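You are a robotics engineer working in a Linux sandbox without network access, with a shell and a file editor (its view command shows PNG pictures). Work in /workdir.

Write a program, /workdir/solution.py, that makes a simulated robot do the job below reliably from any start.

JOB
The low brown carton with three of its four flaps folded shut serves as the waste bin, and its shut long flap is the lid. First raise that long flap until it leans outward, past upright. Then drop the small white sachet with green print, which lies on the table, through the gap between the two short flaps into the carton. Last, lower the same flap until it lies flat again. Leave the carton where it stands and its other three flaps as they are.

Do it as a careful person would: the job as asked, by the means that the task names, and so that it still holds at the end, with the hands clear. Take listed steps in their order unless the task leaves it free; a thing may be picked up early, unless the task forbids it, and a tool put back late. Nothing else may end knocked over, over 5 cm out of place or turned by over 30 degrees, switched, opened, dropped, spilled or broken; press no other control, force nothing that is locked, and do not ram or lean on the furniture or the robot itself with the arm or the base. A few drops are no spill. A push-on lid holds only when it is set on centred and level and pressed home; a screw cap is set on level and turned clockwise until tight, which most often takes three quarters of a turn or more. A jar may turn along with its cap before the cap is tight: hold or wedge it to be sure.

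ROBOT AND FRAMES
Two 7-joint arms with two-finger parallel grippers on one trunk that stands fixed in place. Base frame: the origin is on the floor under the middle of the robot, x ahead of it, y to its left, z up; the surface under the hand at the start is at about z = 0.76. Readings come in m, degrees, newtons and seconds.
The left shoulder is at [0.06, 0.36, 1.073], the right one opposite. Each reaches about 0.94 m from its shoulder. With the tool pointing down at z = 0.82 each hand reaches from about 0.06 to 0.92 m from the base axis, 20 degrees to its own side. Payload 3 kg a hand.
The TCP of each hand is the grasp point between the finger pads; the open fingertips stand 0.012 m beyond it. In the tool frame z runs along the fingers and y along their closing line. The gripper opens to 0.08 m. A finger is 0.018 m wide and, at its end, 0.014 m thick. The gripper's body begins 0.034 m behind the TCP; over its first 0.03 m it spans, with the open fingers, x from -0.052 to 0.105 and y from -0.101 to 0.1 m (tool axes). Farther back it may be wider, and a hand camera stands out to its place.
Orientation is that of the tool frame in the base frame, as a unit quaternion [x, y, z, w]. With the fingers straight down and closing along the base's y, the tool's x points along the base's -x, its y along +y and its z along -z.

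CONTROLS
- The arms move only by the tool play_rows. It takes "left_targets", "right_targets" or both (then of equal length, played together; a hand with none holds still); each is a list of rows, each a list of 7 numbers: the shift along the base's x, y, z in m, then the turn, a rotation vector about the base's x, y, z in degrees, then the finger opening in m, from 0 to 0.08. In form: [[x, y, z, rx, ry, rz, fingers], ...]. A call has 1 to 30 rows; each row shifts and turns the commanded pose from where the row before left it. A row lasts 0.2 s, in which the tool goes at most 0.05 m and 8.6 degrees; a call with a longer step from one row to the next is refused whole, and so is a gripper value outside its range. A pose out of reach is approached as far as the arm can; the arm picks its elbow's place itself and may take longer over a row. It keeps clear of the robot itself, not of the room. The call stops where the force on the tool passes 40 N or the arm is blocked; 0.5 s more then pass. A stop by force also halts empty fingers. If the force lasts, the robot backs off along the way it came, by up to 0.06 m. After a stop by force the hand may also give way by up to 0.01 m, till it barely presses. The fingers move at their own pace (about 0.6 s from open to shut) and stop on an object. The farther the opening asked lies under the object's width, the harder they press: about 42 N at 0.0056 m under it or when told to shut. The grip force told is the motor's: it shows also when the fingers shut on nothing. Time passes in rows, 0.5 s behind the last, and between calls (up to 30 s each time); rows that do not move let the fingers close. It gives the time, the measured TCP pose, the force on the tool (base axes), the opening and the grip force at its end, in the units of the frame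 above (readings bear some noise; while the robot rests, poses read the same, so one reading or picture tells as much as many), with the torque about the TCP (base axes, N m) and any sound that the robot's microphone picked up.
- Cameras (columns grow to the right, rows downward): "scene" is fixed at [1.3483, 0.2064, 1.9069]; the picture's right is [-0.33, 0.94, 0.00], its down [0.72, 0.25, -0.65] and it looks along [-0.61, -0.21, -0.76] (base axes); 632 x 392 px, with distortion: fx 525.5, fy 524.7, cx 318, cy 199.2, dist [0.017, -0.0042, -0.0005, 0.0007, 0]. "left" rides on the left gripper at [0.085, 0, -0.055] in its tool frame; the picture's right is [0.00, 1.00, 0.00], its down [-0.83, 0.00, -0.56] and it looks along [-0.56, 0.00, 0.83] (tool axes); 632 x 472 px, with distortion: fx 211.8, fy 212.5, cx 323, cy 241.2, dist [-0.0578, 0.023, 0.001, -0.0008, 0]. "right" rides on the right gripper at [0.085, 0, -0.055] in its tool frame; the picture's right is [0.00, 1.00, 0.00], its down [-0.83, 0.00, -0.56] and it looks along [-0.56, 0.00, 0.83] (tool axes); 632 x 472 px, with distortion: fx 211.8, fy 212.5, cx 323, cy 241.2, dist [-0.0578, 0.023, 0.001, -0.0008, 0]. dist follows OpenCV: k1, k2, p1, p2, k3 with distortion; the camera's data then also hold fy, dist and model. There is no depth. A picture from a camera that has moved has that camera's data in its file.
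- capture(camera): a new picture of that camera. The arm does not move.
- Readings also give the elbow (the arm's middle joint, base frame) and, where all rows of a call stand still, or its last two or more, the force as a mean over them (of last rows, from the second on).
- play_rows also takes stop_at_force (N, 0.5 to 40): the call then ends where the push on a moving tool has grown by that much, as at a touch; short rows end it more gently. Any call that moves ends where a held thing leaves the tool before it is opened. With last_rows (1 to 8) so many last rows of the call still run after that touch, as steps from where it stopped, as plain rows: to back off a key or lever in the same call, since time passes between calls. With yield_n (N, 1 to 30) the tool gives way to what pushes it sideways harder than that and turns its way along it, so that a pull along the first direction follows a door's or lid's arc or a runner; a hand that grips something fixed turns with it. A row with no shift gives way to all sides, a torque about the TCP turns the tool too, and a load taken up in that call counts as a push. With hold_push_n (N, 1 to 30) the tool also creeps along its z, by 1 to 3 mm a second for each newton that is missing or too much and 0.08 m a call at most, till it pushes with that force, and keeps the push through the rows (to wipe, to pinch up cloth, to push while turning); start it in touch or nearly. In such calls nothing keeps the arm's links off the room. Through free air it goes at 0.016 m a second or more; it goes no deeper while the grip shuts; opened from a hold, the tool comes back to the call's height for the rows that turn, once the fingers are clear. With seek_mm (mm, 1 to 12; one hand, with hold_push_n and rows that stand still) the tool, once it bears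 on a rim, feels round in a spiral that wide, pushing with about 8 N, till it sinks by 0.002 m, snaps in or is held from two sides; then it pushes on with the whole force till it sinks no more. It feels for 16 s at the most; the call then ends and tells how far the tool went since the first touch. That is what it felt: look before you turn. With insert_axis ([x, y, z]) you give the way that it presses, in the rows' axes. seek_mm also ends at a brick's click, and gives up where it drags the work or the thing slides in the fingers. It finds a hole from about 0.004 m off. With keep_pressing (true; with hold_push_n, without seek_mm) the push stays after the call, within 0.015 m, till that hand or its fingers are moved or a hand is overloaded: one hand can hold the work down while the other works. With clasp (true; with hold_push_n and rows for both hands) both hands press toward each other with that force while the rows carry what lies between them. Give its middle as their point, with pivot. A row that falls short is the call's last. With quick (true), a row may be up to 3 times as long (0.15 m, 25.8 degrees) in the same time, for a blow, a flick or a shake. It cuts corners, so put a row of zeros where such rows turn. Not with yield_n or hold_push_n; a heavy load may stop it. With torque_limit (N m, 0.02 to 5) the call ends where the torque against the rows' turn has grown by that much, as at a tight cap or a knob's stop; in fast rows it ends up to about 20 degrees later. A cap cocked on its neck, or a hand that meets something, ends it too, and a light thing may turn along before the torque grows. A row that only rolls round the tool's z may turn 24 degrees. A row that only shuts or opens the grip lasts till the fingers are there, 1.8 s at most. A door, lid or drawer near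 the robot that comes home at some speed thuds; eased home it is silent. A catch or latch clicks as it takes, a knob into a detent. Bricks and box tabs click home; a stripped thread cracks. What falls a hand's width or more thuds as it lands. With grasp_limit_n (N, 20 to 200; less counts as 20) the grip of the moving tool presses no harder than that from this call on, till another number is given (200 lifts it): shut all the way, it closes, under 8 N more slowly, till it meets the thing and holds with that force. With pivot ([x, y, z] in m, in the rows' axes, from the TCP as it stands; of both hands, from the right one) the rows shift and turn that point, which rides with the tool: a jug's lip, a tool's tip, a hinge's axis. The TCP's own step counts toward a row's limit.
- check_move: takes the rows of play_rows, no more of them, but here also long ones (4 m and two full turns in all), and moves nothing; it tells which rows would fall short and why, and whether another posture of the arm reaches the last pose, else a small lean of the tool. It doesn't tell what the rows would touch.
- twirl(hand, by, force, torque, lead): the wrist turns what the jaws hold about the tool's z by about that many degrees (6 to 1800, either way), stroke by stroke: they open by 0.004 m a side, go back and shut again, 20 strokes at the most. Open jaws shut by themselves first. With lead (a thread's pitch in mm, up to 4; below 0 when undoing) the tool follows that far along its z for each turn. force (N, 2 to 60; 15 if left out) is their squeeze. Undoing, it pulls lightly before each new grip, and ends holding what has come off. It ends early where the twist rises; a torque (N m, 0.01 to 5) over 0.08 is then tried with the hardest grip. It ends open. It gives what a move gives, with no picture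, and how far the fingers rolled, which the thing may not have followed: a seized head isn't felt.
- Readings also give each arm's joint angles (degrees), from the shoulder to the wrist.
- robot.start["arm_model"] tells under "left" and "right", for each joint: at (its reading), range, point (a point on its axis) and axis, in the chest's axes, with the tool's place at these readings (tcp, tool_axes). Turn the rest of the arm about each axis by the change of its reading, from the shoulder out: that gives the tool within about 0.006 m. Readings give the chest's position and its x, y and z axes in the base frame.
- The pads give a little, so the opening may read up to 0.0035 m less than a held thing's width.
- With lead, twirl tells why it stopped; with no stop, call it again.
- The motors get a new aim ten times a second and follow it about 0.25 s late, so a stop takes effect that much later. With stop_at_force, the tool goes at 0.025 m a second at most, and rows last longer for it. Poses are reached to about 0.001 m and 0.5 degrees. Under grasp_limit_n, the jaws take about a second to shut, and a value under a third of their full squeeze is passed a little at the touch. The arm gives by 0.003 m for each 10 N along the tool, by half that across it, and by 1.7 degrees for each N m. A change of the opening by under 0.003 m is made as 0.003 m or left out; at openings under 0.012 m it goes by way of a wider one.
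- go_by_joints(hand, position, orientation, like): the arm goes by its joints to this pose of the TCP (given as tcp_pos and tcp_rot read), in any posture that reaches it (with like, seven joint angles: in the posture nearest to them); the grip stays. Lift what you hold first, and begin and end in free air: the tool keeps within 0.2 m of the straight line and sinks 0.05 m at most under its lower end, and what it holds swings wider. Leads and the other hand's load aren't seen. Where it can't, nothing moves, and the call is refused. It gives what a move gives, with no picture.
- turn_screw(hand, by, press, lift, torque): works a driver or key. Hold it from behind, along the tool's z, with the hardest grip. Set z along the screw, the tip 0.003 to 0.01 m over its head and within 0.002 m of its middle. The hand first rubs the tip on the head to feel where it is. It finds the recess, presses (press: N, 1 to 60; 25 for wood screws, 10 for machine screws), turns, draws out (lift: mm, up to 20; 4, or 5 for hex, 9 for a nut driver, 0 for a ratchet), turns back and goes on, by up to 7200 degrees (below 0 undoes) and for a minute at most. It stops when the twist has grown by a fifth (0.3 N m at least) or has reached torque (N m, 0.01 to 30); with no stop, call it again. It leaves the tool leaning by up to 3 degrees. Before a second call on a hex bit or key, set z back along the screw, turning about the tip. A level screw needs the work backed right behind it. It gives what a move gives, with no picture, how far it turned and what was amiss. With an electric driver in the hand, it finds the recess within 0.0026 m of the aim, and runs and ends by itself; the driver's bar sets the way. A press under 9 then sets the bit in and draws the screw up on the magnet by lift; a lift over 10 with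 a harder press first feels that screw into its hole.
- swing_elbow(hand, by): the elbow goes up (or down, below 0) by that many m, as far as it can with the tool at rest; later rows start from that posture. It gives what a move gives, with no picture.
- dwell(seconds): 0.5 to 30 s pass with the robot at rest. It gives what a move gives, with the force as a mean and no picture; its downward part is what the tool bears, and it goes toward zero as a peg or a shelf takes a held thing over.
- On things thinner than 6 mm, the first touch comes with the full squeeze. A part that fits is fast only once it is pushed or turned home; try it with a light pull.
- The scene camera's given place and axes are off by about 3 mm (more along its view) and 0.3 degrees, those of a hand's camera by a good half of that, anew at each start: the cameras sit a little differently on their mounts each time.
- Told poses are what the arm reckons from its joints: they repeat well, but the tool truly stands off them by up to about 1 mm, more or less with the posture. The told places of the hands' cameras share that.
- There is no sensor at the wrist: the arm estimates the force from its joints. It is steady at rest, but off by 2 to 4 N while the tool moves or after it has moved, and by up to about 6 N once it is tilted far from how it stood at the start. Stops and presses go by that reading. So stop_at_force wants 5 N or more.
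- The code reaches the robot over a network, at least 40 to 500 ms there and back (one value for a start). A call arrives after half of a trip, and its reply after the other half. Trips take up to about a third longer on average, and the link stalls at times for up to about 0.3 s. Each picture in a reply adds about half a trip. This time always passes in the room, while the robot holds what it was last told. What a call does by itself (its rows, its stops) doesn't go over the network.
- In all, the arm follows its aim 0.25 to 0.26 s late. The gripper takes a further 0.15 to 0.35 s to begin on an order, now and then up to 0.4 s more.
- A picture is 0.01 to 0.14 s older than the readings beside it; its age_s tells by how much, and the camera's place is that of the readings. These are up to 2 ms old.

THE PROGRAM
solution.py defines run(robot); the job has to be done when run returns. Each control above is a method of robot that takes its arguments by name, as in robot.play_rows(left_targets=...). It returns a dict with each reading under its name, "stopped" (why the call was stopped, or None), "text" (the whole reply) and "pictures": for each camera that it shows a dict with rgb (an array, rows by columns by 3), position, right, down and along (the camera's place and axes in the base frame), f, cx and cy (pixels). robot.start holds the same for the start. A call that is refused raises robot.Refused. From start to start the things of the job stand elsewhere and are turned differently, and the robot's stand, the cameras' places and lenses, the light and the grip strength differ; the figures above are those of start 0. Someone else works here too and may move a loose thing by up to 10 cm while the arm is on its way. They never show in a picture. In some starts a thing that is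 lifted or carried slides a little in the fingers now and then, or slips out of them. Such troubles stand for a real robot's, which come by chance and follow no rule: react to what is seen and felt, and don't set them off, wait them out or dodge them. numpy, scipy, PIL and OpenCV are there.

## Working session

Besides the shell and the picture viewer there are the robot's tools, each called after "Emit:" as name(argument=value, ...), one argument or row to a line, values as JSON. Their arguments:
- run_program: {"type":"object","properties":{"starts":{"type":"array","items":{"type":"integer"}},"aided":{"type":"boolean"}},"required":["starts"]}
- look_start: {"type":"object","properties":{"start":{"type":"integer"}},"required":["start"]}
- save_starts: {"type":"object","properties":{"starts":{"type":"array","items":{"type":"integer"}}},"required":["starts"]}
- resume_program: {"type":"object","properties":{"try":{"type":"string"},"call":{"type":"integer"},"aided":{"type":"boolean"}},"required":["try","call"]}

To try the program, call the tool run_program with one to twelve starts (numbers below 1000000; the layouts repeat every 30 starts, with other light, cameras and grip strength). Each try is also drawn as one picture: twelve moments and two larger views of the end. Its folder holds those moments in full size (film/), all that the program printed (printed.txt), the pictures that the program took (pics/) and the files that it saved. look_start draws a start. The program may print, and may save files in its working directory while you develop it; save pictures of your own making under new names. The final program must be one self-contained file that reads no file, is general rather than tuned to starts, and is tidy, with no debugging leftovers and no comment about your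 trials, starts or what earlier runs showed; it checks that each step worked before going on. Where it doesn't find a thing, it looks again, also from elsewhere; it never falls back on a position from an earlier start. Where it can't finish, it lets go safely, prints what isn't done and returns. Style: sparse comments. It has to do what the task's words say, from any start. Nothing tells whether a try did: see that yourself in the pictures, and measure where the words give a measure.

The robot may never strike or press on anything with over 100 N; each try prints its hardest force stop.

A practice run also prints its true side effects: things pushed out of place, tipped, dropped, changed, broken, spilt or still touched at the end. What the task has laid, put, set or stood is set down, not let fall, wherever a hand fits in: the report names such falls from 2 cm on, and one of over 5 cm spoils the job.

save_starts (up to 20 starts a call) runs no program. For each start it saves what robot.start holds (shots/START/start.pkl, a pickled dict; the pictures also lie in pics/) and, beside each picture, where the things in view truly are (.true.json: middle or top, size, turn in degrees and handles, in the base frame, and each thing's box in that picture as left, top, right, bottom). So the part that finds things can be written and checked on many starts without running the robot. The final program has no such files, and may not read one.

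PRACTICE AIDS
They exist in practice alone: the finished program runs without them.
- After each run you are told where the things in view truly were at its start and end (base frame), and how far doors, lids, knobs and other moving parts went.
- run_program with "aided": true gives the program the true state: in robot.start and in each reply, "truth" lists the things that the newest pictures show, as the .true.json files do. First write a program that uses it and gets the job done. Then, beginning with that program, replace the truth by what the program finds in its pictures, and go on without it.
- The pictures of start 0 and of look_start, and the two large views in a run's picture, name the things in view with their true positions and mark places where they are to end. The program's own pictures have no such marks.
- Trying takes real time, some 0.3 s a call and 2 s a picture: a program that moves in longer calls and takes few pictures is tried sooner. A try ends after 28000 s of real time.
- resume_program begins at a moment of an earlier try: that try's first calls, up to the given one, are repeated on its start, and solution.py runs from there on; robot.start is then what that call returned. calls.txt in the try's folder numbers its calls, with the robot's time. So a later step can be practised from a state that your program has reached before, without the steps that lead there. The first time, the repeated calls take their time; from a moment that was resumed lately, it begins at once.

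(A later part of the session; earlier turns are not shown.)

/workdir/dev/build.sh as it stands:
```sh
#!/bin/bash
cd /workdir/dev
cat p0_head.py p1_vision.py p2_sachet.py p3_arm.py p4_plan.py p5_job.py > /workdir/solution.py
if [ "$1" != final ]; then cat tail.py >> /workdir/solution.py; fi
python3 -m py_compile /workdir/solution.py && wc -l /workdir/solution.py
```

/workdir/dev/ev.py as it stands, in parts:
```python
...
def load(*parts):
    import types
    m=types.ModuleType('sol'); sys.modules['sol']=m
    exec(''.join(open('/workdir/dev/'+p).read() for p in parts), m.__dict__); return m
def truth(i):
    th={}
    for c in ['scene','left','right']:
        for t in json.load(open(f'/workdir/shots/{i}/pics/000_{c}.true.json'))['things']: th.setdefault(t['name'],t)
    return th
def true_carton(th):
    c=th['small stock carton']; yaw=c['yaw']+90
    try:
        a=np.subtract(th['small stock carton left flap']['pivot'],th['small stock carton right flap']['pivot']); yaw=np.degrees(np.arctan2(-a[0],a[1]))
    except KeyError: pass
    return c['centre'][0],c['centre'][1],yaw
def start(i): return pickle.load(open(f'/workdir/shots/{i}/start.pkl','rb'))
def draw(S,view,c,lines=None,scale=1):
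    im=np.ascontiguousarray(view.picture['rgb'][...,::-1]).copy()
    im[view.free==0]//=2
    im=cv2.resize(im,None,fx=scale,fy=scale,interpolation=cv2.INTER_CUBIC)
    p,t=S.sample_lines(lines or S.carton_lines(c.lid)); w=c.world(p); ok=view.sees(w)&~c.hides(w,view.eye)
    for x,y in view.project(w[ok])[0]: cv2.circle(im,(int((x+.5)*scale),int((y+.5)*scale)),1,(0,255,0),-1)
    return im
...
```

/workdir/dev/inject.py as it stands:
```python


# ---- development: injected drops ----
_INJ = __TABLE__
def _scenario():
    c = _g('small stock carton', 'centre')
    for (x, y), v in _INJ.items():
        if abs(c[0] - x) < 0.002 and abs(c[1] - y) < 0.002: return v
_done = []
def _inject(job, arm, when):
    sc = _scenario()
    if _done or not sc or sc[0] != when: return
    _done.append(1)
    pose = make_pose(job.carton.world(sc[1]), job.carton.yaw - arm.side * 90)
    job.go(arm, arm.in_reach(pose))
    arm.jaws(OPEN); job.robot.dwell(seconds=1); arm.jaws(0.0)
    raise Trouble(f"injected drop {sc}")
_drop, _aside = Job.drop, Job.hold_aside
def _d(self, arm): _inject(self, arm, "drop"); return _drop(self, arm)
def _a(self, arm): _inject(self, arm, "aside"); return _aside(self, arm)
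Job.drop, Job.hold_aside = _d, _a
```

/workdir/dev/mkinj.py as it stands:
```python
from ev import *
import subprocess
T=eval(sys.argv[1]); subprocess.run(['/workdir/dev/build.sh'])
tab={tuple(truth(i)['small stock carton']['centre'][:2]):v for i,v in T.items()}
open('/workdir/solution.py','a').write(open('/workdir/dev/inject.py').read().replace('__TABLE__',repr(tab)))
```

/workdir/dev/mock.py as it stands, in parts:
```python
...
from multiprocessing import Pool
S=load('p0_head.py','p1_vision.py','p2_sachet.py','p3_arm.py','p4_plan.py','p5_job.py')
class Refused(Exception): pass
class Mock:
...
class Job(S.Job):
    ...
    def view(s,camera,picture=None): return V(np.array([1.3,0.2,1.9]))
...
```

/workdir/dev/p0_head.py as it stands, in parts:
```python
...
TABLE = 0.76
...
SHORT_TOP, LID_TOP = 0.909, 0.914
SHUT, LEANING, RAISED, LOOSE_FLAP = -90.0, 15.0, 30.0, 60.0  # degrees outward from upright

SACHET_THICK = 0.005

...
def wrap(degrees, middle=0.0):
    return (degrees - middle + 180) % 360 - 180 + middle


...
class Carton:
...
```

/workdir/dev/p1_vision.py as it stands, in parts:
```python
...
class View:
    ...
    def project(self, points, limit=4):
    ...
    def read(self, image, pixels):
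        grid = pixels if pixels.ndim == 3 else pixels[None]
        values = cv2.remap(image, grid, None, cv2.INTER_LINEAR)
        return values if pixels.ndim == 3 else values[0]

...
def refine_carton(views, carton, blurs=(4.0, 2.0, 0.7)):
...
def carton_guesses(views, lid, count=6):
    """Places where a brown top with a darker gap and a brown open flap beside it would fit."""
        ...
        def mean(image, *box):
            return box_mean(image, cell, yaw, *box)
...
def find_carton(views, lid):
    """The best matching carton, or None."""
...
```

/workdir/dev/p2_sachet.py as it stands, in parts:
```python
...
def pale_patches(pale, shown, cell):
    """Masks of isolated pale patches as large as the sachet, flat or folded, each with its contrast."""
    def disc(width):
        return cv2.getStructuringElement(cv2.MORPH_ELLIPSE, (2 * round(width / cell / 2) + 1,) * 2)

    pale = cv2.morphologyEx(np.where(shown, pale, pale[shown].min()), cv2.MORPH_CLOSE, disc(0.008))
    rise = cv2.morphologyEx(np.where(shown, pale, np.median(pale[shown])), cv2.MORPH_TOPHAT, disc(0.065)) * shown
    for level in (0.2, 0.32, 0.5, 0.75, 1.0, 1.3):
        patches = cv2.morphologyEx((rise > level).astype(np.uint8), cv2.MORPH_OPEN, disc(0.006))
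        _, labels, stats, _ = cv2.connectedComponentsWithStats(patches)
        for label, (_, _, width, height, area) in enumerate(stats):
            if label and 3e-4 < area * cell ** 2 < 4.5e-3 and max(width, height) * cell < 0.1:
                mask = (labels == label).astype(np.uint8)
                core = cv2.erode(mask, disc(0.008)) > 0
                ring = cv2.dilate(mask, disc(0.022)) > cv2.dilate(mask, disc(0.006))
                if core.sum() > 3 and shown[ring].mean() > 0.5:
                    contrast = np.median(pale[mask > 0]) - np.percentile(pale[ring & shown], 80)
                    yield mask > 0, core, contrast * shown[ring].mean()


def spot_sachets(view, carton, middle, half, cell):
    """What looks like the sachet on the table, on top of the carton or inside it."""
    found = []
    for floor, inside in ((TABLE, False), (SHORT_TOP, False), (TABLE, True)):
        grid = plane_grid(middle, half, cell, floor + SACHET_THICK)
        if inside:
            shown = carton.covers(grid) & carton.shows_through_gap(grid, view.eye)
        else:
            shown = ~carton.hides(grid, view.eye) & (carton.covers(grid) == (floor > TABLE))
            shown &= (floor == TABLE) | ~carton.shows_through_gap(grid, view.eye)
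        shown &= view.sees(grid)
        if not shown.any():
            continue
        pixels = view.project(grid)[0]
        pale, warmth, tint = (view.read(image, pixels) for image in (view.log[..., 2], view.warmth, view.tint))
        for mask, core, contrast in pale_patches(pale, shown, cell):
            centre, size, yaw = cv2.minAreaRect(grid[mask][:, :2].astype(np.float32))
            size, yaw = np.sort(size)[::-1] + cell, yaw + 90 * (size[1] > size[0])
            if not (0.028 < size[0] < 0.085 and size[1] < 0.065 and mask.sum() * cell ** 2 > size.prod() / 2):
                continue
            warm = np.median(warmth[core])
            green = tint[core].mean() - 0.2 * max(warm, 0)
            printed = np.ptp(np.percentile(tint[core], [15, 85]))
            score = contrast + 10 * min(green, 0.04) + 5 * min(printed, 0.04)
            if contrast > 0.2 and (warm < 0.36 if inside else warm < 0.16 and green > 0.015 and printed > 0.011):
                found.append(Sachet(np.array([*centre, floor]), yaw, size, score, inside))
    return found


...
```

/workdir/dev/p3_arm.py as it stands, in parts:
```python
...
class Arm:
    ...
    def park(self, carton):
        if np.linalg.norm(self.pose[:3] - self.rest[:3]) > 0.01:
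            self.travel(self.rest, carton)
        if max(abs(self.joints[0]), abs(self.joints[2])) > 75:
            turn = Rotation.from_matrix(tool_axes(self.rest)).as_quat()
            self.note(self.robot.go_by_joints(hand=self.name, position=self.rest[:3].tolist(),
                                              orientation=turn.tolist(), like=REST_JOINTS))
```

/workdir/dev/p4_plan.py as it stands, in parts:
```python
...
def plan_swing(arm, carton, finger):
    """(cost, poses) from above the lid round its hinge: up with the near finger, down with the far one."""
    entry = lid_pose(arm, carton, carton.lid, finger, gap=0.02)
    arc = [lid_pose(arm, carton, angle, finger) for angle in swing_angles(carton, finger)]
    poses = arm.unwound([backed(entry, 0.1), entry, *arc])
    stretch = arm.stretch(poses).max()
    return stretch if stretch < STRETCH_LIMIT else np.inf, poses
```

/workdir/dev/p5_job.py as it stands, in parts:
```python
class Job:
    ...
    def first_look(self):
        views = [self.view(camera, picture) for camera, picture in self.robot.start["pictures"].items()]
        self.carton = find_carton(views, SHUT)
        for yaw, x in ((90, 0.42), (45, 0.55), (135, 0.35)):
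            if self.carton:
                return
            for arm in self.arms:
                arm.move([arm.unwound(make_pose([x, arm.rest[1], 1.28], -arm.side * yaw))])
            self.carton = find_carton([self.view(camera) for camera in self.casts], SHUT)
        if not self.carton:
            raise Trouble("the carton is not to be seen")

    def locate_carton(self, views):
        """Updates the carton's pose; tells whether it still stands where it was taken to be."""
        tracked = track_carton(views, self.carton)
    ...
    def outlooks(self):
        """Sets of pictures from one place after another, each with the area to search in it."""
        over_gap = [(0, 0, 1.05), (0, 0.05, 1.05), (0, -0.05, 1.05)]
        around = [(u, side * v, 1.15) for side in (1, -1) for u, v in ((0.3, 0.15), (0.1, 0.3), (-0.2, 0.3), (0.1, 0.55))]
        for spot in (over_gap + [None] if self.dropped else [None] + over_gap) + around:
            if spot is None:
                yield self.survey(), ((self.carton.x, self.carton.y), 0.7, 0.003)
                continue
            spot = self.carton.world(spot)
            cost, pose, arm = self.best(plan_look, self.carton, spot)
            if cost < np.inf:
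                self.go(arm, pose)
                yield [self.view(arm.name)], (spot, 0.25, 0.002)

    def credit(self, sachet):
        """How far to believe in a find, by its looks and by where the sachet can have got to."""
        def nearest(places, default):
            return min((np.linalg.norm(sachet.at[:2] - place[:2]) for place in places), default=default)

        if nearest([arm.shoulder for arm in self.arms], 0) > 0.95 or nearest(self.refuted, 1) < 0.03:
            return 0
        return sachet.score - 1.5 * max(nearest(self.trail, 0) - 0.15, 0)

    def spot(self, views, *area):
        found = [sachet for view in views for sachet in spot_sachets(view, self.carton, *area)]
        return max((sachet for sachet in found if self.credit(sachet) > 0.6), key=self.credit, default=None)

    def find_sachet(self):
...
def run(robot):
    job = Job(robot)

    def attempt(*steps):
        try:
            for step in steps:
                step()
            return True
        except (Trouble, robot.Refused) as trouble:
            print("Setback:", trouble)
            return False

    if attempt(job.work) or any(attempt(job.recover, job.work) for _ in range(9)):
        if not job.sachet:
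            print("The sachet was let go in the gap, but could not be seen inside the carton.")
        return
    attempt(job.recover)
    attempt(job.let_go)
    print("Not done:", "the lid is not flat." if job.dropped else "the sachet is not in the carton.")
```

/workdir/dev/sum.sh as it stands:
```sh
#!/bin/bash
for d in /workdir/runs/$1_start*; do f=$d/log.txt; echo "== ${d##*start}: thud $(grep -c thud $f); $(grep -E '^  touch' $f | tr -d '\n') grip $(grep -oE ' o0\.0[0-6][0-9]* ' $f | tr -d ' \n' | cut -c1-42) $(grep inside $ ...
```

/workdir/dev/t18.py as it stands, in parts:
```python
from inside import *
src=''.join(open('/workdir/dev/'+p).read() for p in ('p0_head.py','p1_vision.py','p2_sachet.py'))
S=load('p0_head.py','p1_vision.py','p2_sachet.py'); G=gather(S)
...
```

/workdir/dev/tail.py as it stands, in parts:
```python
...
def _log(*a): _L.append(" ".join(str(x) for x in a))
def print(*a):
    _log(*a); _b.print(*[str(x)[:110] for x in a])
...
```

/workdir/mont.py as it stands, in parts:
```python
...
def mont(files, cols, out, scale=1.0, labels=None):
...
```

```bash
cd /workdir/dev; python3 - <<'E'
s=open('p0_head.py').read()
s=s.replace("SACHET_THICK = 0.005","SACHET_SIZE, SACHET_THICK = (0.06, 0.047), 0.005")
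open('p0_head.py','w').write(s)
s=open('p5_job.py').read()
s=s.replace('''        found = [sachet for view in views for sachet in spot_sachets(view, self.carton, *area)]
        return max((sachet for sachet in found if self.credit(sachet) > 0.6), key=self.credit, default=None)
''','''        def rank(sachet):
            return self.credit(sachet) - min(16 * np.linalg.norm(sachet.size - SACHET_SIZE), 0.4)

        found = [sachet for view in views for sachet in spot_sachets(view, self.carton, *area)]
        return max((sachet for sachet in found if self.credit(sachet) > 0.6), key=rank, default=None)
''')
open('p5_job.py','w').write(s)
open('inject.py','a').write('''
def _belief(name):
    f = getattr(Job, name)
    def g(self, *a):
        sc = _scenario()
        if not _done and sc and sc[0] == name:
            _done.append(1); _log("injected belief", sc)
            if name == "close_in": self.sachet = replace(self.sachet, at=self.sachet.at + [*sc[1][:2], 0], yaw=self.sachet.yaw + sc[1][2]); self.trail = [self.sachet.at]
            else: self.carton = replace(self.carton, x=self.carton.x + sc[1][0], y=self.carton.y + sc[1][1], yaw=self.carton.yaw + sc[1][2])
        return f(self, *a)
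    setattr(Job, name, g)
for _n in ("close_in", "raise_lid", "lower_lid"): _belief(_n)
''')
E
python3 mkinj.py "{7:('close_in',(-0.07,0.07,25)), 2:('raise_lid',(-0.07,0.06,12)), 9:('lower_lid',(0.05,-0.08,-10)), 24:('aside',(0.07,0.12,1.0)), 16:('raise_lid',(0.02,-0.09,-8))}"; wc -l mock3.txt; grep -v " ok " mock3.txt | cut -c1-150
```

```text
1110 /workdir/solution.py
7 mock3.txt
```

Emit:
run_program(
  starts=[97,92,99,114,106],
  aided=true,
)

```text
start 97: the program ran to its end; ended at 118 s after 51 calls; force stops 0; side effects: none; picture: runs/016_start97/film.png
truly, at the start (base frame, m): small stock carton back flap middle [0.617, -0.145, 0.912], turned to -90.0 degrees (shut -90.0, open 60.0); fennel sachet middle [0.701, 0.142, 0.763]; small stock carton middle [0.548, -0.146, 0.833], turned -89.0 degrees; small stock carton right flap middle [0.549, -0.264, 0.907], turned to -90.0 degrees (shut -90.0, open 60.0); small stock carton front flap middle [0.352, -0.148, 0.946], turned to 60.0 degrees (shut -90.0, open 60.0); small stock carton left flap middle [0.547, -0.028, 0.907], turned to -90.0 degrees (shut -90.0, open 60.0)
truly, at the end (base frame, m): small stock carton back flap middle [0.617, -0.145, 0.912], turned to -90.0 degrees (shut -90.0, open 60.0); small stock carton middle [0.548, -0.146, 0.833], turned -89.0 degrees; small stock carton right flap middle [0.549, -0.264, 0.907], turned to -90.0 degrees (shut -90.0, open 60.0); small stock carton front flap middle [0.352, -0.148, 0.946], turned to 60.0 degrees (shut -90.0, open 60.0); small kraft card middle [0.654, 0.479, 0.852], turned -90.0 degrees
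truly, parts that move: small stock carton back flap turns from -90 (shut) to 60 (open) degrees: -90 at the start, -90 to 30.5 on the way, -90 at the end; small stock carton right flap turns from -90 (shut) to 60 (open) degrees: -90 at the start, -90 to -90 on the way, -90 at the end; small stock carton front flap turns from -90 (shut) to 60 (open) degrees: 60 at the start, 60 to 60 on the way, 60 at the end; small stock carton left flap turns from -90 (shut) to 60 (open) degrees: -90 at the start, -90 to -90 on the way, -90 at the end

start 92: the program ran to its end; ended at 125 s after 54 calls; force stops 0; side effects: none; picture: runs/016_start92/film.png
truly, at the start (base frame, m): small stock carton back flap middle [0.657, -0.178, 0.912], turned to -90.0 degrees (shut -90.0, open 60.0); fennel sachet middle [0.751, 0.092, 0.763]; small stock carton middle [0.588, -0.171, 0.833], turned -95.0 degrees; small stock carton front flap middle [0.393, -0.153, 0.946], turned to 60.0 degrees (shut -90.0, open 60.0); small stock carton right flap middle [0.577, -0.289, 0.907], turned to -90.0 degrees (shut -90.0, open 60.0); small stock carton left flap middle [0.599, -0.053, 0.907], turned to -90.0 degrees (shut -90.0, open 60.0); thin parcel tape roll middle [0.5, 0.2, 0.778], turned -90.0 degrees
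truly, at the end (base frame, m): small stock carton back flap middle [0.657, -0.178, 0.912], turned to -90.0 degrees (shut -90.0, open 60.0); small stock carton middle [0.588, -0.171, 0.833], turned -95.0 degrees; small stock carton right flap middle [0.577, -0.289, 0.907], turned to -90.0 degrees (shut -90.0, open 60.0); small stock carton front flap middle [0.393, -0.153, 0.946], turned to 60.0 degrees (shut -90.0, open 60.0)
truly, parts that move: small stock carton back flap turns from -90 (shut) to 60 (open) degrees: -90 at the start, -90 to 32.5 on the way, -90 at the end; small stock carton front flap turns from -90 (shut) to 60 (open) degrees: 60 at the start, 60 to 60 on the way, 60 at the end; small stock carton right flap turns from -90 (shut) to 60 (open) degrees: -90 at the start, -90 to -90 on the way, -90 at the end; small stock carton left flap turns from -90 (shut) to 60 (open) degrees: -90 at the start, -90 to -90 on the way, -90 at the end

start 99: the program ran to its end; ended at 139 s after 55 calls; force stops 0; side effects: none; picture: runs/016_start99/film.png
truly, at the start (base frame, m): small stock carton back flap middle [0.656, -0.18, 0.912], turned to -90.0 degrees (shut -90.0, open 60.0); fennel sachet middle [0.801, 0.092, 0.763]; small stock carton middle [0.587, -0.177, 0.833], turned -92.0 degrees; small stock carton right flap middle [0.582, -0.296, 0.907], turned to -90.0 degrees (shut -90.0, open 60.0); small stock carton front flap middle [0.391, -0.17, 0.946], turned to 60.0 degrees (shut -90.0, open 60.0); small stock carton left flap middle [0.592, -0.059, 0.907], turned to -90.0 degrees (shut -90.0, open 60.0)
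truly, at the end (base frame, m): small stock carton back flap middle [0.656, -0.18, 0.912], turned to -90.0 degrees (shut -90.0, open 60.0); small stock carton middle [0.587, -0.177, 0.833], turned -92.0 degrees; small stock carton front flap middle [0.391, -0.17, 0.946], turned to 60.0 degrees (shut -90.0, open 60.0); small stock carton right flap middle [0.583, -0.296, 0.907], turned to -90.0 degrees (shut -90.0, open 60.0)
truly, parts that move: small stock carton back flap turns from -90 (shut) to 60 (open) degrees: -90 at the start, -90 to 31.1 on the way, -90 at the end; small stock carton right flap turns from -90 (shut) to 60 (open) degrees: -90 at the start, -90 to -90 on the way, -90 at the end; small stock carton front flap turns from -90 (shut) to 60 (open) degrees: 60 at the start, 60 to 60 on the way, 60 at the end; small stock carton left flap turns from -90 (shut) to 60 (open) degrees: -90 at the start, -90 to -90 on the way, -90 at the end

start 114: the program ran to its end; ended at 192 s after 82 calls; force stops 0; side effects: none; picture: runs/016_start114/film.png
truly, at the start (base frame, m): small stock carton back flap middle [0.559, -0.112, 0.912], turned to -90.0 degrees (shut -90.0, open 60.0); fennel sachet middle [0.751, 0.192, 0.763]; small stock carton middle [0.49, -0.115, 0.833], turned -88.0 degrees; small stock carton right flap middle [0.494, -0.233, 0.907], turned to -90.0 degrees (shut -90.0, open 60.0); small stock carton left flap middle [0.486, 0.003, 0.907], turned to -90.0 degrees (shut -90.0, open 60.0); small stock carton front flap middle [0.294, -0.122, 0.946], turned to 60.0 degrees (shut -90.0, open 60.0)
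truly, at the end (base frame, m): small stock carton back flap middle [0.559, -0.112, 0.912], turned to -90.0 degrees (shut -90.0, open 60.0); small stock carton middle [0.49, -0.115, 0.833], turned -88.0 degrees; small stock carton right flap middle [0.494, -0.233, 0.907], turned to -90.0 degrees (shut -90.0, open 60.0); small stock carton front flap middle [0.294, -0.122, 0.946], turned to 60.0 degrees (shut -90.0, open 60.0)
truly, parts that move: small stock carton back flap turns from -90 (shut) to 60 (open) degrees: -90 at the start, -90 to 31.2 on the way, -90 at the end; small stock carton right flap turns from -90 (shut) to 60 (open) degrees: -90 at the start, -90 to -90 on the way, -90 at the end; small stock carton left flap turns from -90 (shut) to 60 (open) degrees: -90 at the start, -90 to -90 on the way, -90 at the end; small stock carton front flap turns from -90 (shut) to 60 (open) degrees: 60 at the start, 60 to 60 on the way, 60 at the end
Setback: injected drop ('aside', (0.07, 0.12, 1.0))

start 106: the program ran to its end; ended at 107 s after 53 calls; force stops 0; side effects: none; picture: runs/016_start106/film.png
truly, at the start (base frame, m): small stock carton back flap middle [0.681, -0.126, 0.912], turned to -90.0 degrees (shut -90.0, open 60.0); fennel sachet middle [0.751, 0.142, 0.763]; small stock carton middle [0.612, -0.124, 0.833], turned -92.0 degrees; small stock carton left flap middle [0.615, -0.006, 0.907], turned to -90.0 degrees (shut -90.0, open 60.0); small stock carton front flap middle [0.416, -0.119, 0.946], turned to 60.0 degrees (shut -90.0, open 60.0); small stock carton right flap middle [0.609, -0.242, 0.907], turned to -90.0 degrees (shut -90.0, open 60.0); thin parcel tape roll middle [0.5, 0.25, 0.778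], turned -90.0 degrees
truly, at the end (base frame, m): small stock carton back flap middle [0.681, -0.126, 0.912], turned to -90.0 degrees (shut -90.0, open 60.0); small stock carton middle [0.612, -0.124, 0.833], turned -92.0 degrees; small stock carton right flap middle [0.609, -0.242, 0.907], turned to -90.0 degrees (shut -90.0, open 60.0); small stock carton front flap middle [0.416, -0.119, 0.946], turned to 60.0 degrees (shut -90.0, open 60.0)
truly, parts that move: small stock carton back flap turns from -90 (shut) to 60 (open) degrees: -90 at the start, -90 to 31.3 on the way, -90 at the end; small stock carton left flap turns from -90 (shut) to 60 (open) degrees: -90 at the start, -90 to -90 on the way, -90 at the end; small stock carton front flap turns from -90 (shut) to 60 (open) degrees: 60 at the start, 60 to 60 on the way, 60 at the end; small stock carton right flap turns from -90 (shut) to 60 (open) degrees: -90 at the start, -90 to -90 on the way, -90 at the end
```

```bash
cd /workdir; dev/sum.sh 016 | cut -c1-230; for s in 97 92 99 114 106; do grep END runs/016_start$s/log.txt; grep -A6 "injected belief" runs/016_start$s/log.txt | grep -E "locate|spot" | cut -c1-130 | head -2; done; wc -l dev/mock3.txt; grep -v " ok " dev/mock3.txt | cut -c1-150
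```

```text
== 106: thud 0;   touch 0.0008  touch -0.0002 grip o0.009o0.0084o0.0081o0.0081o0.0077   spot [ 0.639 -0.116  0.76 ] yaw 90 [0.042 0.02 ] 1.10 inside    TR 
== 114: thud 0;   touch 0.0003  touch 0.0051  touch -0.0002 grip o0.0094o0.0086o0.0083o0.0054o0.005o0.005o0   spot [ 0.442 -0.114  0.76 ] yaw 90 [0.034 0.016] 1.53 inside    TR Setback: injected drop ('aside', (0.07, 0.12, 1.0));
== 92: thud 0;   touch 0.0001  touch -0.0004 grip o0.0092o0.008o0.0078o0.0071o0.0044   spot [ 0.584 -0.142  0.76 ] yaw 94 [0.045 0.037] 0.68 inside    TR 
== 97: thud 0;   touch 0.0003  touch -0.0003 grip o0.0023o0.0023o0.0023o0.0024o0.0024   spot [ 0.55  -0.162  0.76 ] yaw 75 [0.046 0.038] 0.87 inside    TR 
== 99: thud 0;   touch -0.0005  touch -0.0004 grip o0.0081o0.0078o0.0073o0.0076o0.0073o0.0073   spot [ 0.603 -0.191  0.76 ] yaw 54 [0.062 0.048] 0.77 inside    TR 
END    TRUE [0.548, -0.146, 0.833] -89.0 lid -90.0 sachet [0.553, -0.162, 0.781]
  locate_carton True 0.5496 -0.1452 1.0 lid 30.0    TRUE [0.548, -0.146, 0.833] -89.0 lid 30.4 sachet [0.701, 0.142, 0.763]
  spot [0.701 0.145 0.76 ] yaw 176 [0.059 0.047] 1.07     TRUE [0.548, -0.146, 0.833] -89.0 lid 30.4 sachet [0.701, 0.142, 0.763]
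END    TRUE [0.588, -0.171, 0.833] -95.0 lid -90.0 sachet [0.583, -0.147, 0.781]
  locate_carton False 0.5947 -0.1691 -6.0 lid -90.0    TRUE [0.588, -0.171, 0.834] -95.0 lid -90.0 sachet [0.751, 0.092, 0.763]
  locate_carton True 0.5928 -0.1687 -5.9 lid -90.0    TRUE [0.588, -0.171, 0.833] -95.0 lid -90.0 sachet [0.751, 0.092, 0.763]
END    TRUE [0.587, -0.177, 0.833] -92.0 lid -90.0 sachet [0.601, -0.185, 0.772]
  locate_carton False 0.5884 -0.1761 -2.2 lid 30.0    TRUE [0.587, -0.177, 0.833] -92.0 lid 31.1 sachet [0.601, -0.185, 0.772]
  locate_carton True 0.5881 -0.1767 -2.3 lid 30.0    TRUE [0.587, -0.177, 0.833] -92.0 lid 31.1 sachet [0.601, -0.185, 0.772]
END    TRUE [0.49, -0.115, 0.833] -88.0 lid -90.0 sachet [0.456, -0.117, 0.78]
END    TRUE [0.612, -0.124, 0.833] -92.0 lid -90.0 sachet [0.639, -0.116, 0.779]
  locate_carton False 0.6138 -0.1229 -1.6 lid -90.0    TRUE [0.612, -0.124, 0.833] -92.0 lid -90.0 sachet [0.751, 0.142, 0.763]
  locate_carton True 0.6138 -0.1232 -1.5 lid -90.0    TRUE [0.612, -0.124, 0.833] -92.0 lid -90.0 sachet [0.751, 0.142, 0.763]
100 dev/mock3.txt
23 [0.73, -0.05, -0.69] FAIL the lid is out of reach ['up'] 2 0.282 0.554 [0.064 0.244] [0.801 0.192] 2
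23 [0.74, -0.11, 0.31] FAIL the lid is out of reach ['up'] 2 0.28 0.554 [0.068 0.301] [0.801 0.192] 1
26 [0.42, -0.13, 11.16] FAIL no clear way for the right hand ['pick', 'up'] 11 0.045 0.611 [0.327 0.217] [0.701 0.142] 2
```

```bash
cd /workdir/dev; python3 - <<'E'
s=open('p5_job.py').read()
s=s.replace('''            return 0
        return sachet.score''','''            return 0
        if sachet.inside and self.held is None:
            return 0
        return sachet.score''')
open('p5_job.py','w').write(s)
E
cat > t20.py <<'E'
from mock import *
for R in (30,35,40):
    S.RAISED=R; out=[]
    for i in range(30):
        m=Mock(i); A=[S.Arm(m,h) for h in ('left','right')]
        up=min(S.plan_swing(a,m.c,-1)[0] for a in A); dn=min(S.plan_swing(a,S.replace(m.c,lid=R),1)[0] for a in A)
        out.append((up,dn))
    print(R,np.round(np.sort(out,0)[-4:].T,3).tolist())
E
python3 t20.py
```

```text
30 [[0.657, 0.657, 0.67, 0.68], [0.639, 0.649, 0.661, 0.668]]
35 [[0.663, 0.664, 0.676, 0.687], [0.648, 0.658, 0.669, 0.677]]
40 [[0.669, 0.671, 0.683, 0.694], [0.656, 0.666, 0.678, 0.685]]
```

Emit:
save_starts(
  starts=[200,201,202,203,204,205,206,207,208,209,210,211,212,213,214,215,216,217,218,219],
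)

```text
shots/200: start.pkl, pics/000_scene.true.json, pics/000_right.true.json, pics/000_left.true.json
shots/201: start.pkl, pics/000_scene.true.json, pics/000_right.true.json, pics/000_left.true.json
shots/202: start.pkl, pics/000_scene.true.json, pics/000_right.true.json, pics/000_left.true.json
shots/203: start.pkl, pics/000_scene.true.json, pics/000_right.true.json, pics/000_left.true.json
shots/204: start.pkl, pics/000_scene.true.json, pics/000_right.true.json, pics/000_left.true.json
shots/205: start.pkl, pics/000_scene.true.json, pics/000_right.true.json, pics/000_left.true.json
shots/206: start.pkl, pics/000_scene.true.json, pics/000_right.true.json, pics/000_left.true.json
shots/207: start.pkl, pics/000_scene.true.json, pics/000_right.true.json, pics/000_left.true.json
shots/208: start.pkl, pics/000_scene.true.json, pics/000_right.true.json, pics/000_left.true.json
shots/209: start.pkl, pics/000_scene.true.json, pics/000_right.true.json, pics/000_left.true.json
shots/210: start.pkl, pics/000_scene.true.json, pics/000_right.true.json, pics/000_left.true.json
shots/211: start.pkl, pics/000_scene.true.json, pics/000_right.true.json, pics/000_left.true.json
shots/212: start.pkl, pics/000_scene.true.json, pics/000_right.true.json, pics/000_left.true.json
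shots/213: start.pkl, pics/000_scene.true.json, pics/000_right.true.json, pics/000_left.true.json
shots/214: start.pkl, pics/000_scene.true.json, pics/000_right.true.json, pics/000_left.true.json
shots/215: start.pkl, pics/000_scene.true.json, pics/000_right.true.json, pics/000_left.true.json
shots/216: start.pkl, pics/000_scene.true.json, pics/000_right.true.json, pics/000_left.true.json
shots/217: start.pkl, pics/000_scene.true.json, pics/000_right.true.json, pics/000_left.true.json
shots/218: start.pkl, pics/000_scene.true.json, pics/000_right.true.json, pics/000_left.true.json
shots/219: start.pkl, pics/000_scene.true.json, pics/000_right.true.json, pics/000_left.true.json
```

Emit:
save_starts(
  starts=[220,221,222,223,224,225,226,227,228,229,230,231,232,233,234,235,236,237,238,239],
)

```text
shots/220: start.pkl, pics/000_scene.true.json, pics/000_right.true.json, pics/000_left.true.json
shots/221: start.pkl, pics/000_scene.true.json, pics/000_right.true.json, pics/000_left.true.json
shots/222: start.pkl, pics/000_scene.true.json, pics/000_right.true.json, pics/000_left.true.json
shots/223: start.pkl, pics/000_scene.true.json, pics/000_right.true.json, pics/000_left.true.json
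shots/224: start.pkl, pics/000_scene.true.json, pics/000_right.true.json, pics/000_left.true.json
shots/225: start.pkl, pics/000_scene.true.json, pics/000_right.true.json, pics/000_left.true.json
shots/226: start.pkl, pics/000_scene.true.json, pics/000_right.true.json, pics/000_left.true.json
shots/227: start.pkl, pics/000_scene.true.json, pics/000_right.true.json, pics/000_left.true.json
shots/228: start.pkl, pics/000_scene.true.json, pics/000_right.true.json, pics/000_left.true.json
shots/229: start.pkl, pics/000_scene.true.json, pics/000_right.true.json, pics/000_left.true.json
shots/230: start.pkl, pics/000_scene.true.json, pics/000_right.true.json, pics/000_left.true.json
shots/231: start.pkl, pics/000_scene.true.json, pics/000_right.true.json, pics/000_left.true.json
shots/232: start.pkl, pics/000_scene.true.json, pics/000_right.true.json, pics/000_left.true.json
shots/233: start.pkl, pics/000_scene.true.json, pics/000_right.true.json, pics/000_left.true.json
shots/234: start.pkl, pics/000_scene.true.json, pics/000_right.true.json, pics/000_left.true.json
shots/235: start.pkl, pics/000_scene.true.json, pics/000_right.true.json, pics/000_left.true.json
shots/236: start.pkl, pics/000_scene.true.json, pics/000_right.true.json, pics/000_left.true.json
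shots/237: start.pkl, pics/000_scene.true.json, pics/000_right.true.json, pics/000_left.true.json
shots/238: start.pkl, pics/000_scene.true.json, pics/000_right.true.json, pics/000_left.true.json
shots/239: start.pkl, pics/000_scene.true.json, pics/000_right.true.json, pics/000_left.true.json
```

Emit:
save_starts(
  starts=[240,241,242,243,244,245,246,247,248,249,250,251,252,253,254,255,256,257,258,259],
)

```text
shots/240: start.pkl, pics/000_scene.true.json, pics/000_right.true.json, pics/000_left.true.json
shots/241: start.pkl, pics/000_scene.true.json, pics/000_right.true.json, pics/000_left.true.json
shots/242: start.pkl, pics/000_scene.true.json, pics/000_right.true.json, pics/000_left.true.json
shots/243: start.pkl, pics/000_scene.true.json, pics/000_right.true.json, pics/000_left.true.json
shots/244: start.pkl, pics/000_scene.true.json, pics/000_right.true.json, pics/000_left.true.json
shots/245: start.pkl, pics/000_scene.true.json, pics/000_right.true.json, pics/000_left.true.json
shots/246: start.pkl, pics/000_scene.true.json, pics/000_right.true.json, pics/000_left.true.json
shots/247: start.pkl, pics/000_scene.true.json, pics/000_right.true.json, pics/000_left.true.json
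shots/248: start.pkl, pics/000_scene.true.json, pics/000_right.true.json, pics/000_left.true.json
shots/249: start.pkl, pics/000_scene.true.json, pics/000_right.true.json, pics/000_left.true.json
shots/250: start.pkl, pics/000_scene.true.json, pics/000_right.true.json, pics/000_left.true.json
shots/251: start.pkl, pics/000_scene.true.json, pics/000_right.true.json, pics/000_left.true.json
shots/252: start.pkl, pics/000_scene.true.json, pics/000_right.true.json, pics/000_left.true.json
shots/253: start.pkl, pics/000_scene.true.json, pics/000_right.true.json, pics/000_left.true.json
shots/254: start.pkl, pics/000_scene.true.json, pics/000_right.true.json, pics/000_left.true.json
shots/255: start.pkl, pics/000_scene.true.json, pics/000_right.true.json, pics/000_left.true.json
shots/256: start.pkl, pics/000_scene.true.json, pics/000_right.true.json, pics/000_left.true.json
shots/257: start.pkl, pics/000_scene.true.json, pics/000_right.true.json, pics/000_left.true.json
shots/258: start.pkl, pics/000_scene.true.json, pics/000_right.true.json, pics/000_left.true.json
shots/259: start.pkl, pics/000_scene.true.json, pics/000_right.true.json, pics/000_left.true.json
```

```bash
cd /workdir/dev; sed -i 's/SHUT, LEANING, RAISED, LOOSE_FLAP = -90.0, 15.0, 30.0, 60.0/SHUT, LEANING, RAISED, LOOSE_FLAP = -90.0, 15.0, 35.0, 60.0/' p0_head.py; cat > t21.py <<'E'
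from mock import *
class R: pass
def one(i):
    r=R(); r.start=start(i); j=S.Job(r); th=truth(i); x,y,yaw=true_carton(th); t=np.array(th['fennel sachet']['centre'])
    vs=[j.view(c,p) for c,p in r.start['pictures'].items()]
    g=S.carton_guesses(vs,-90); c=S.find_carton(vs,-90)
    if not c: return i,None
    e=S.refine_carton(vs,c,(0.7,))[1]; j.carton=c
    F=[s for v in vs for s in S.spot_sachets(v,c,(c.x,c.y),0.7,0.003) if j.credit(s)>0.6]
    rank=lambda s: j.credit(s)-min(16*np.linalg.norm(s.size-S.SACHET_SIZE),0.4)
    T=[s for s in F if np.linalg.norm(s.at[:2]-t[:2])<0.025]; N=[s for s in F if np.linalg.norm(s.at[:2]-t[:2])>=0.025]
    b=max(T,key=rank,default=None)
    return i,np.hypot(c.x-x,c.y-y),abs(S.wrap(c.yaw-yaw)),g[0][1],e,b and rank(b) or 0,max(map(rank,N),default=0),b and np.linalg.norm(b.at[:2]-t[:2]) or 0
if __name__=='__main__':
    with Pool(2) as P: B=P.map(one,[*range(200,260),*range(40)])
    print('no carton',[b[0] for b in B if b[1] is None]); A=np.array([b for b in B if b[1] is not None],float)
    for k,n in enumerate('pos yaw colour edges true_rank false_rank err'.split(),1): print(n,np.round(np.percentile(A[:,k],[0,3,50,97,100]),3))
    print('close',A[A[:,5]-A[:,6]<0.4][:,[0,5,6]].round(2).tolist())
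E
OMP_NUM_THREADS=1 timeout 560 python3 t21.py
```

```text
no carton []
pos [0.    0.    0.002 0.004 0.005]
yaw [0.002 0.003 0.127 0.534 0.794]
colour [2.884 3.131 3.386 3.586 3.648]
edges [0.443 0.477 0.576 0.64  0.645]
true_rank [1.    1.062 1.184 1.242 1.251]
false_rank [0.    0.    0.    0.728 1.087]
err [0.001 0.001 0.005 0.011 0.012]
close [[209.0, 1.18, 1.09], [246.0, 1.19, 0.83]]
```

```bash
cd /workdir/dev; cat > t22.py <<'E'
from mock import *
class R: pass
ims=[]
for i in (209,246,35):
    r=R(); r.start=start(i); j=S.Job(r); th=truth(i); c=j.carton=S.Carton(*true_carton(th)); t=np.array(th['fennel sachet']['centre'])
    vs=[j.view(k,p) for k,p in r.start['pictures'].items()]
    rank=lambda s: j.credit(s)-min(16*np.linalg.norm(s.size-S.SACHET_SIZE),0.4)
    F=[(s,v) for v in vs for s in S.spot_sachets(v,c,(c.x,c.y),0.7,0.003) if j.credit(s)>0.6]
    for far in (0,1):
        s,v=max([f for f in F if (np.linalg.norm(f[0].at[:2]-t[:2])>=0.025)==far],key=lambda f:rank(f[0]))
        x,y=v.project(s.at[None])[0][0].astype(int); print(i,far,s.at,s.size,round(s.score,2),v.eye)
        im=cv2.copyMakeBorder(v.picture['rgb'][...,::-1],40,40,40,40,0)[y:y+80,x:x+80]; ims.append(im)
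mont(ims,6,'/workdir/v/a.png',2.6)
E
python3 t22.py
```

```text
209 0 [0.7933 0.1941 0.76  ] [0.0623 0.0485] 1.26 [1.1388 0.0581 1.6421]
209 1 [0.8274 0.4692 0.76  ] [0.0616 0.0443] 1.26 [1.1388 0.0581 1.6421]
246 0 [0.7945 0.1418 0.76  ] [0.0621 0.0511] 1.27 [1.4331 0.2183 1.7866]Traceback (most recent call last):
  File "/workdir/dev/t22.py", line 10, in <module>
    s,v=max([f for f in F if (np.linalg.norm(f[0].at[:2]-t[:2])>=0.025)==far],key=lambda f:rank(f[0]))
        ~~~^^^^^^^^^^^^^^^^^^^^^^^^^^^^^^^^^^^^^^^^^^^^^^^^^^^^^^^^^^^^^^^^^^^^^^^^^^^^^^^^^^^^^^^^^^^
ValueError: max() iterable argument is empty
```

View /workdir/v/a.png

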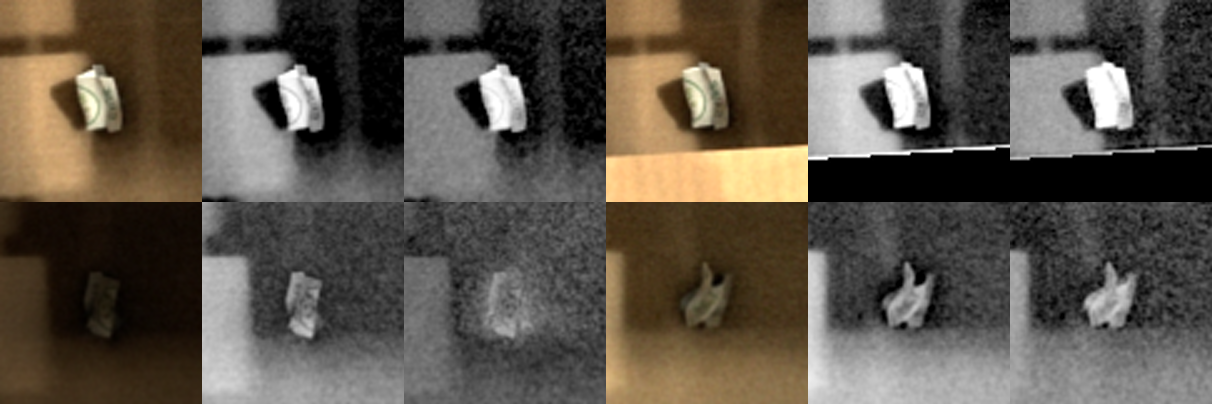

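```bash
cd /workdir/dev; python3 - <<'E'
s=open('t22.py').read().replace("(209,246,35)","(209,)").replace("mont(ims,6,'/workdir/v/a.png',2.6)","""im=draw(S,vs[0] if vs[0].eye[2]>1.5 else v,c); cv2.circle(im,(int(x),int(y)),18,(0,0,255),1)
mont([im,np.hstack([cv2.resize(k,None,fx=3.9,fy=3.9,interpolation=cv2.INTER_CUBIC) for k in ims])],2,'/workdir/v/a.png')""")
open('t22.py','w').write(s)
E
python3 t22.py
```

```text
209 0 [0.7933 0.1941 0.76  ] [0.0623 0.0485] 1.26 [1.1388 0.0581 1.6421]
209 1 [0.8274 0.4692 0.76  ] [0.0616 0.0443] 1.26 [1.1388 0.0581 1.6421]
```

View /workdir/v/a.png

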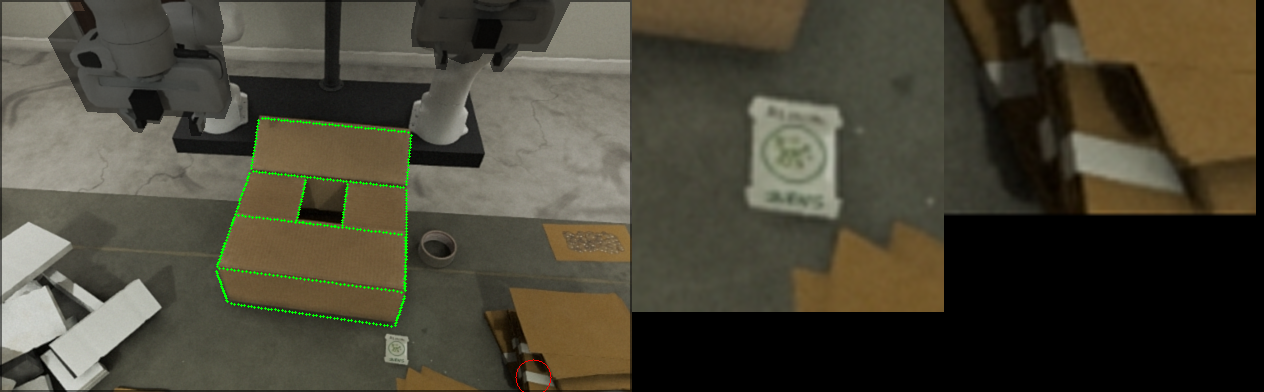

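```bash
cd /workdir/dev; python3 - <<'E'
s=open('p2_sachet.py').read()
s=s.replace('''    """Masks of isolated pale patches as large as the sachet, flat or folded, each with its contrast."""''','''    """(mask, core, ring round it, contrast) of isolated pale patches as large as the sachet, flat or folded."""''')
s=s.replace("yield mask > 0, core, contrast * shown[ring].mean()","yield mask > 0, core, ring & shown, contrast * shown[ring].mean()")
s=s.replace("""        pale, warmth, tint = (view.read(image, pixels) for image in (view.log[..., 2], view.warmth, view.tint))
        for mask, core, contrast in pale_patches(pale, shown, cell):""","""        pale, warmth, tint, brown = (view.read(image, pixels)
                                     for image in (view.log[..., 2], view.warmth, view.tint, view.brown))
        for mask, core, ring, contrast in pale_patches(pale, shown, cell):""")
s=s.replace("""            if contrast > 0.2 and""","""            if floor == TABLE and not inside:
                score -= 0.5 * brown[ring].mean()  # white tape on card looks much alike
            if contrast > 0.2 and""")
open('p2_sachet.py','w').write(s)
E
python3 mkinj.py "{29:('close_in',(0.03,0.277,0))}"; OMP_NUM_THREADS=1 timeout 560 python3 t21.py | tail -4
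```

```text
1115 /workdir/solution.py
true_rank [0.994 1.048 1.174 1.231 1.243]
false_rank [0.    0.    0.    0.    0.595]
err [0.001 0.001 0.004 0.011 0.012]
close []
```

Emit:
run_program(
  starts=[209],
  aided=true,
)

```text
start 209: the program ran to its end; ended at 123 s after 64 calls; force stops 0; side effects: none; picture: runs/020_start209/film.png
truly, at the start (base frame, m): small stock carton back flap middle [0.66, 0.009, 0.912], turned to -90.0 degrees (shut -90.0, open 60.0); fennel sachet middle [0.801, 0.192, 0.763]; small stock carton middle [0.591, 0.014, 0.833], turned -94.0 degrees; small stock carton right flap middle [0.583, -0.104, 0.907], turned to -90.0 degrees (shut -90.0, open 60.0); small stock carton left flap middle [0.599, 0.132, 0.907], turned to -90.0 degrees (shut -90.0, open 60.0); small stock carton front flap middle [0.396, 0.027, 0.946], turned to 60.0 degrees (shut -90.0, open 60.0)
truly, at the end (base frame, m): small stock carton back flap middle [0.66, 0.009, 0.912], turned to -90.0 degrees (shut -90.0, open 60.0); small stock carton middle [0.591, 0.014, 0.833], turned -94.0 degrees
truly, parts that move: small stock carton back flap turns from -90 (shut) to 60 (open) degrees: -90 at the start, -90 to 36.8 on the way, -90 at the end; small stock carton right flap turns from -90 (shut) to 60 (open) degrees: -90 at the start, -90 to -90 on the way, -90 at the end; small stock carton left flap turns from -90 (shut) to 60 (open) degrees: -90 at the start, -90 to -90 on the way, -90 at the end; small stock carton front flap turns from -90 (shut) to 60 (open) degrees: 60 at the start, 60 to 60 on the way, 60 at the end
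Setback: the sachet is not where it was
```

```bash
cd /workdir/dev; python3 - <<'E'
s=open('p5_job.py').read()
s=s.replace('''        if self.carton:
            self.park()


def run''','''        if self.carton:
            self.park()

    def undone(self):
        lid_up = self.dropped or (self.carton and self.carton.lid > SHUT)
        faults = (not self.dropped, "the sachet is not in the carton"), (lid_up, "the lid does not lie flat")
        return " and ".join(words for fault, words in faults if fault)


def run''')
s=s.replace('''    print("Not done:", "the lid is not flat." if job.dropped else "the sachet is not in the carton.")''','''    print("Not done:", job.undone())''')
open('p5_job.py','w').write(s)
parts='p0_head.py p1_vision.py p2_sachet.py p3_arm.py p4_plan.py p5_job.py'.split()
for k,p in enumerate(parts):
    t=open(p).read().strip('\n'); open(p,'w').write(('\n\n' if k else '')+t+'\n')
E
./build.sh final; cd ..; python3 -m pyflakes solution.py 2>&1 | head; python3 -m pycodestyle --max-line-length=120 solution.py 2>&1 | head; awk 'length>120{print FILENAME": "FNR": "length}' solution.py; grep -nE "#" solution.py | cut -c1-150; python3 - <<'E'
import ast,re
src=open('/workdir/solution.py').read(); t=ast.parse(src)
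names=[n.name for n in ast.walk(t) if isinstance(n,(ast.FunctionDef,ast.ClassDef))]+re.findall(r'\b[A-Z][A-Z_]{2,}\b',src)
print('used once:',[n for n in set(names) if len(re.findall(r'\b'+n+r'\b',src))<2])
print(re.findall(r'open\(|truth|pickle|import \w+',src))
E
cd dev; OMP_NUM_THREADS=1 timeout 500 python3 mock.py | awk '{print $1,$2,$3}' | tr '\n' ' '
```

```text
1064 /workdir/solution.py
python3.13: No module named pyflakes
python3.13: No module named pycodestyle
solution.py: 837: 122
11:# Carton frame: u runs toward the lid's hinge, v along it, z is the height above the floor.
15:SHUT, LEANING, RAISED, LOOSE_FLAP = -90.0, 15.0, 35.0, 60.0  # degrees outward from upright
329:    at: np.ndarray  # under its middle, on what it lies on
330:    yaw: float  # of its long side
382:                score -= 0.5 * brown[ring].mean()  # white tape on card looks much alike
413:# A pose is [x, y, z, lean about x, lean about y, yaw]: the downward tool is yawed, then leant.
416:HOVER = 0.008  # fingertips over the ground before they feel for it
417:LID_DEPTH = 0.025  # how far a finger reaches past the lid's edge
418:FOLD_LIMIT, EASY_STRETCH, STRETCH_LIMIT = 0.235, 0.705, 0.714  # shoulder to wrist
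780:        self.trail, self.refuted = [], []  # where the sachet has lately been, and where it proved not to be
953:        # Jaws that read as empty may still pinch a thin edge, so the camera decides.
984:        arm.move([backed(pose, 0.03), pose] * 4)  # a folded sachet may cling to a pad
used once: ['MORPH_CLOSE', 'MORPH_ELLIPSE', 'BORDER_REPLICATE', 'MORPH_TOPHAT', 'INTER_LINEAR', 'run']
['import dataclass', 'import cv2', 'import numpy', 'import minimize', 'import Rotation']
0 ok ['pick', 1 ok ['up', 2 ok ['up', 3 ok ['up', 4 ok ['up', 5 ok ['pick', 6 ok ['pick', 7 ok ['up', 8 ok ['pick', 9 ok ['pick', 10 ok ['pick', 11 ok ['pick', 12 ok ['pick', 13 ok ['pick', 14 ok ['up', 15 ok ['up', 16 ok ['up', 17 ok ['up', 18 ok ['pick', 19 ok ['up', 20 ok ['up', 21 ok ['up', 22 ok ['pick', 23 ok ['up', 24 ok ['pick', 25 ok ['up', 26 ok ['pick', 27 ok ['pick', 28 ok ['up', 29 ok ['pick', 
```

```bash
cd /workdir/dev; python3 - <<'E'
s=open('p5_job.py').read()
s=s.replace('''        around = [(u, side * v, 1.15) for side in (1, -1) for u, v in ((0.3, 0.15), (0.1, 0.3), (-0.2, 0.3), (0.1, 0.55))]
''','''        around = [(u, side * v, 1.15) for side in (1, -1)
                  for u, v in ((0.3, 0.15), (0.1, 0.3), (-0.2, 0.3), (0.1, 0.55))]
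''')
open('p5_job.py','w').write(s)
E
./build.sh final; md5sum ../solution.py; cp ../solution.py final_v1.py
cat > check.py <<'E'
"""Sheet of the last look into the carton and the last scene picture of each try."""
from ev import *
import glob,re
ims=[];lab=[]
for d in sorted(glob.glob(f'/workdir/runs/{sys.argv[1]}_start*')):
    i=int(d.split('start')[1]); x,y,_=true_carton(truth(i%30))
    P=[(f,json.load(open(f[:-4]+'.json'))) for f in sorted(glob.glob(d+'/pics/*.png'))]
    f=[f for f,p in P if np.linalg.norm(np.array(p['position'])-[x,y,1.05])<0.056][-1]
    ims.append(np.clip(cv2.imread(f)[50:290,200:450]*1.5,0,255).astype(np.uint8)); lab.append(i)
    t=open(d+'/printed.txt').read().strip()
    if t: print(i,t)
mont(ims,5,'/workdir/v/a.png',1.0,lab)
E
```

```text
1065 /workdir/solution.py
fc81504556679c77b9bfee90f7dfe378  ../solution.py
```

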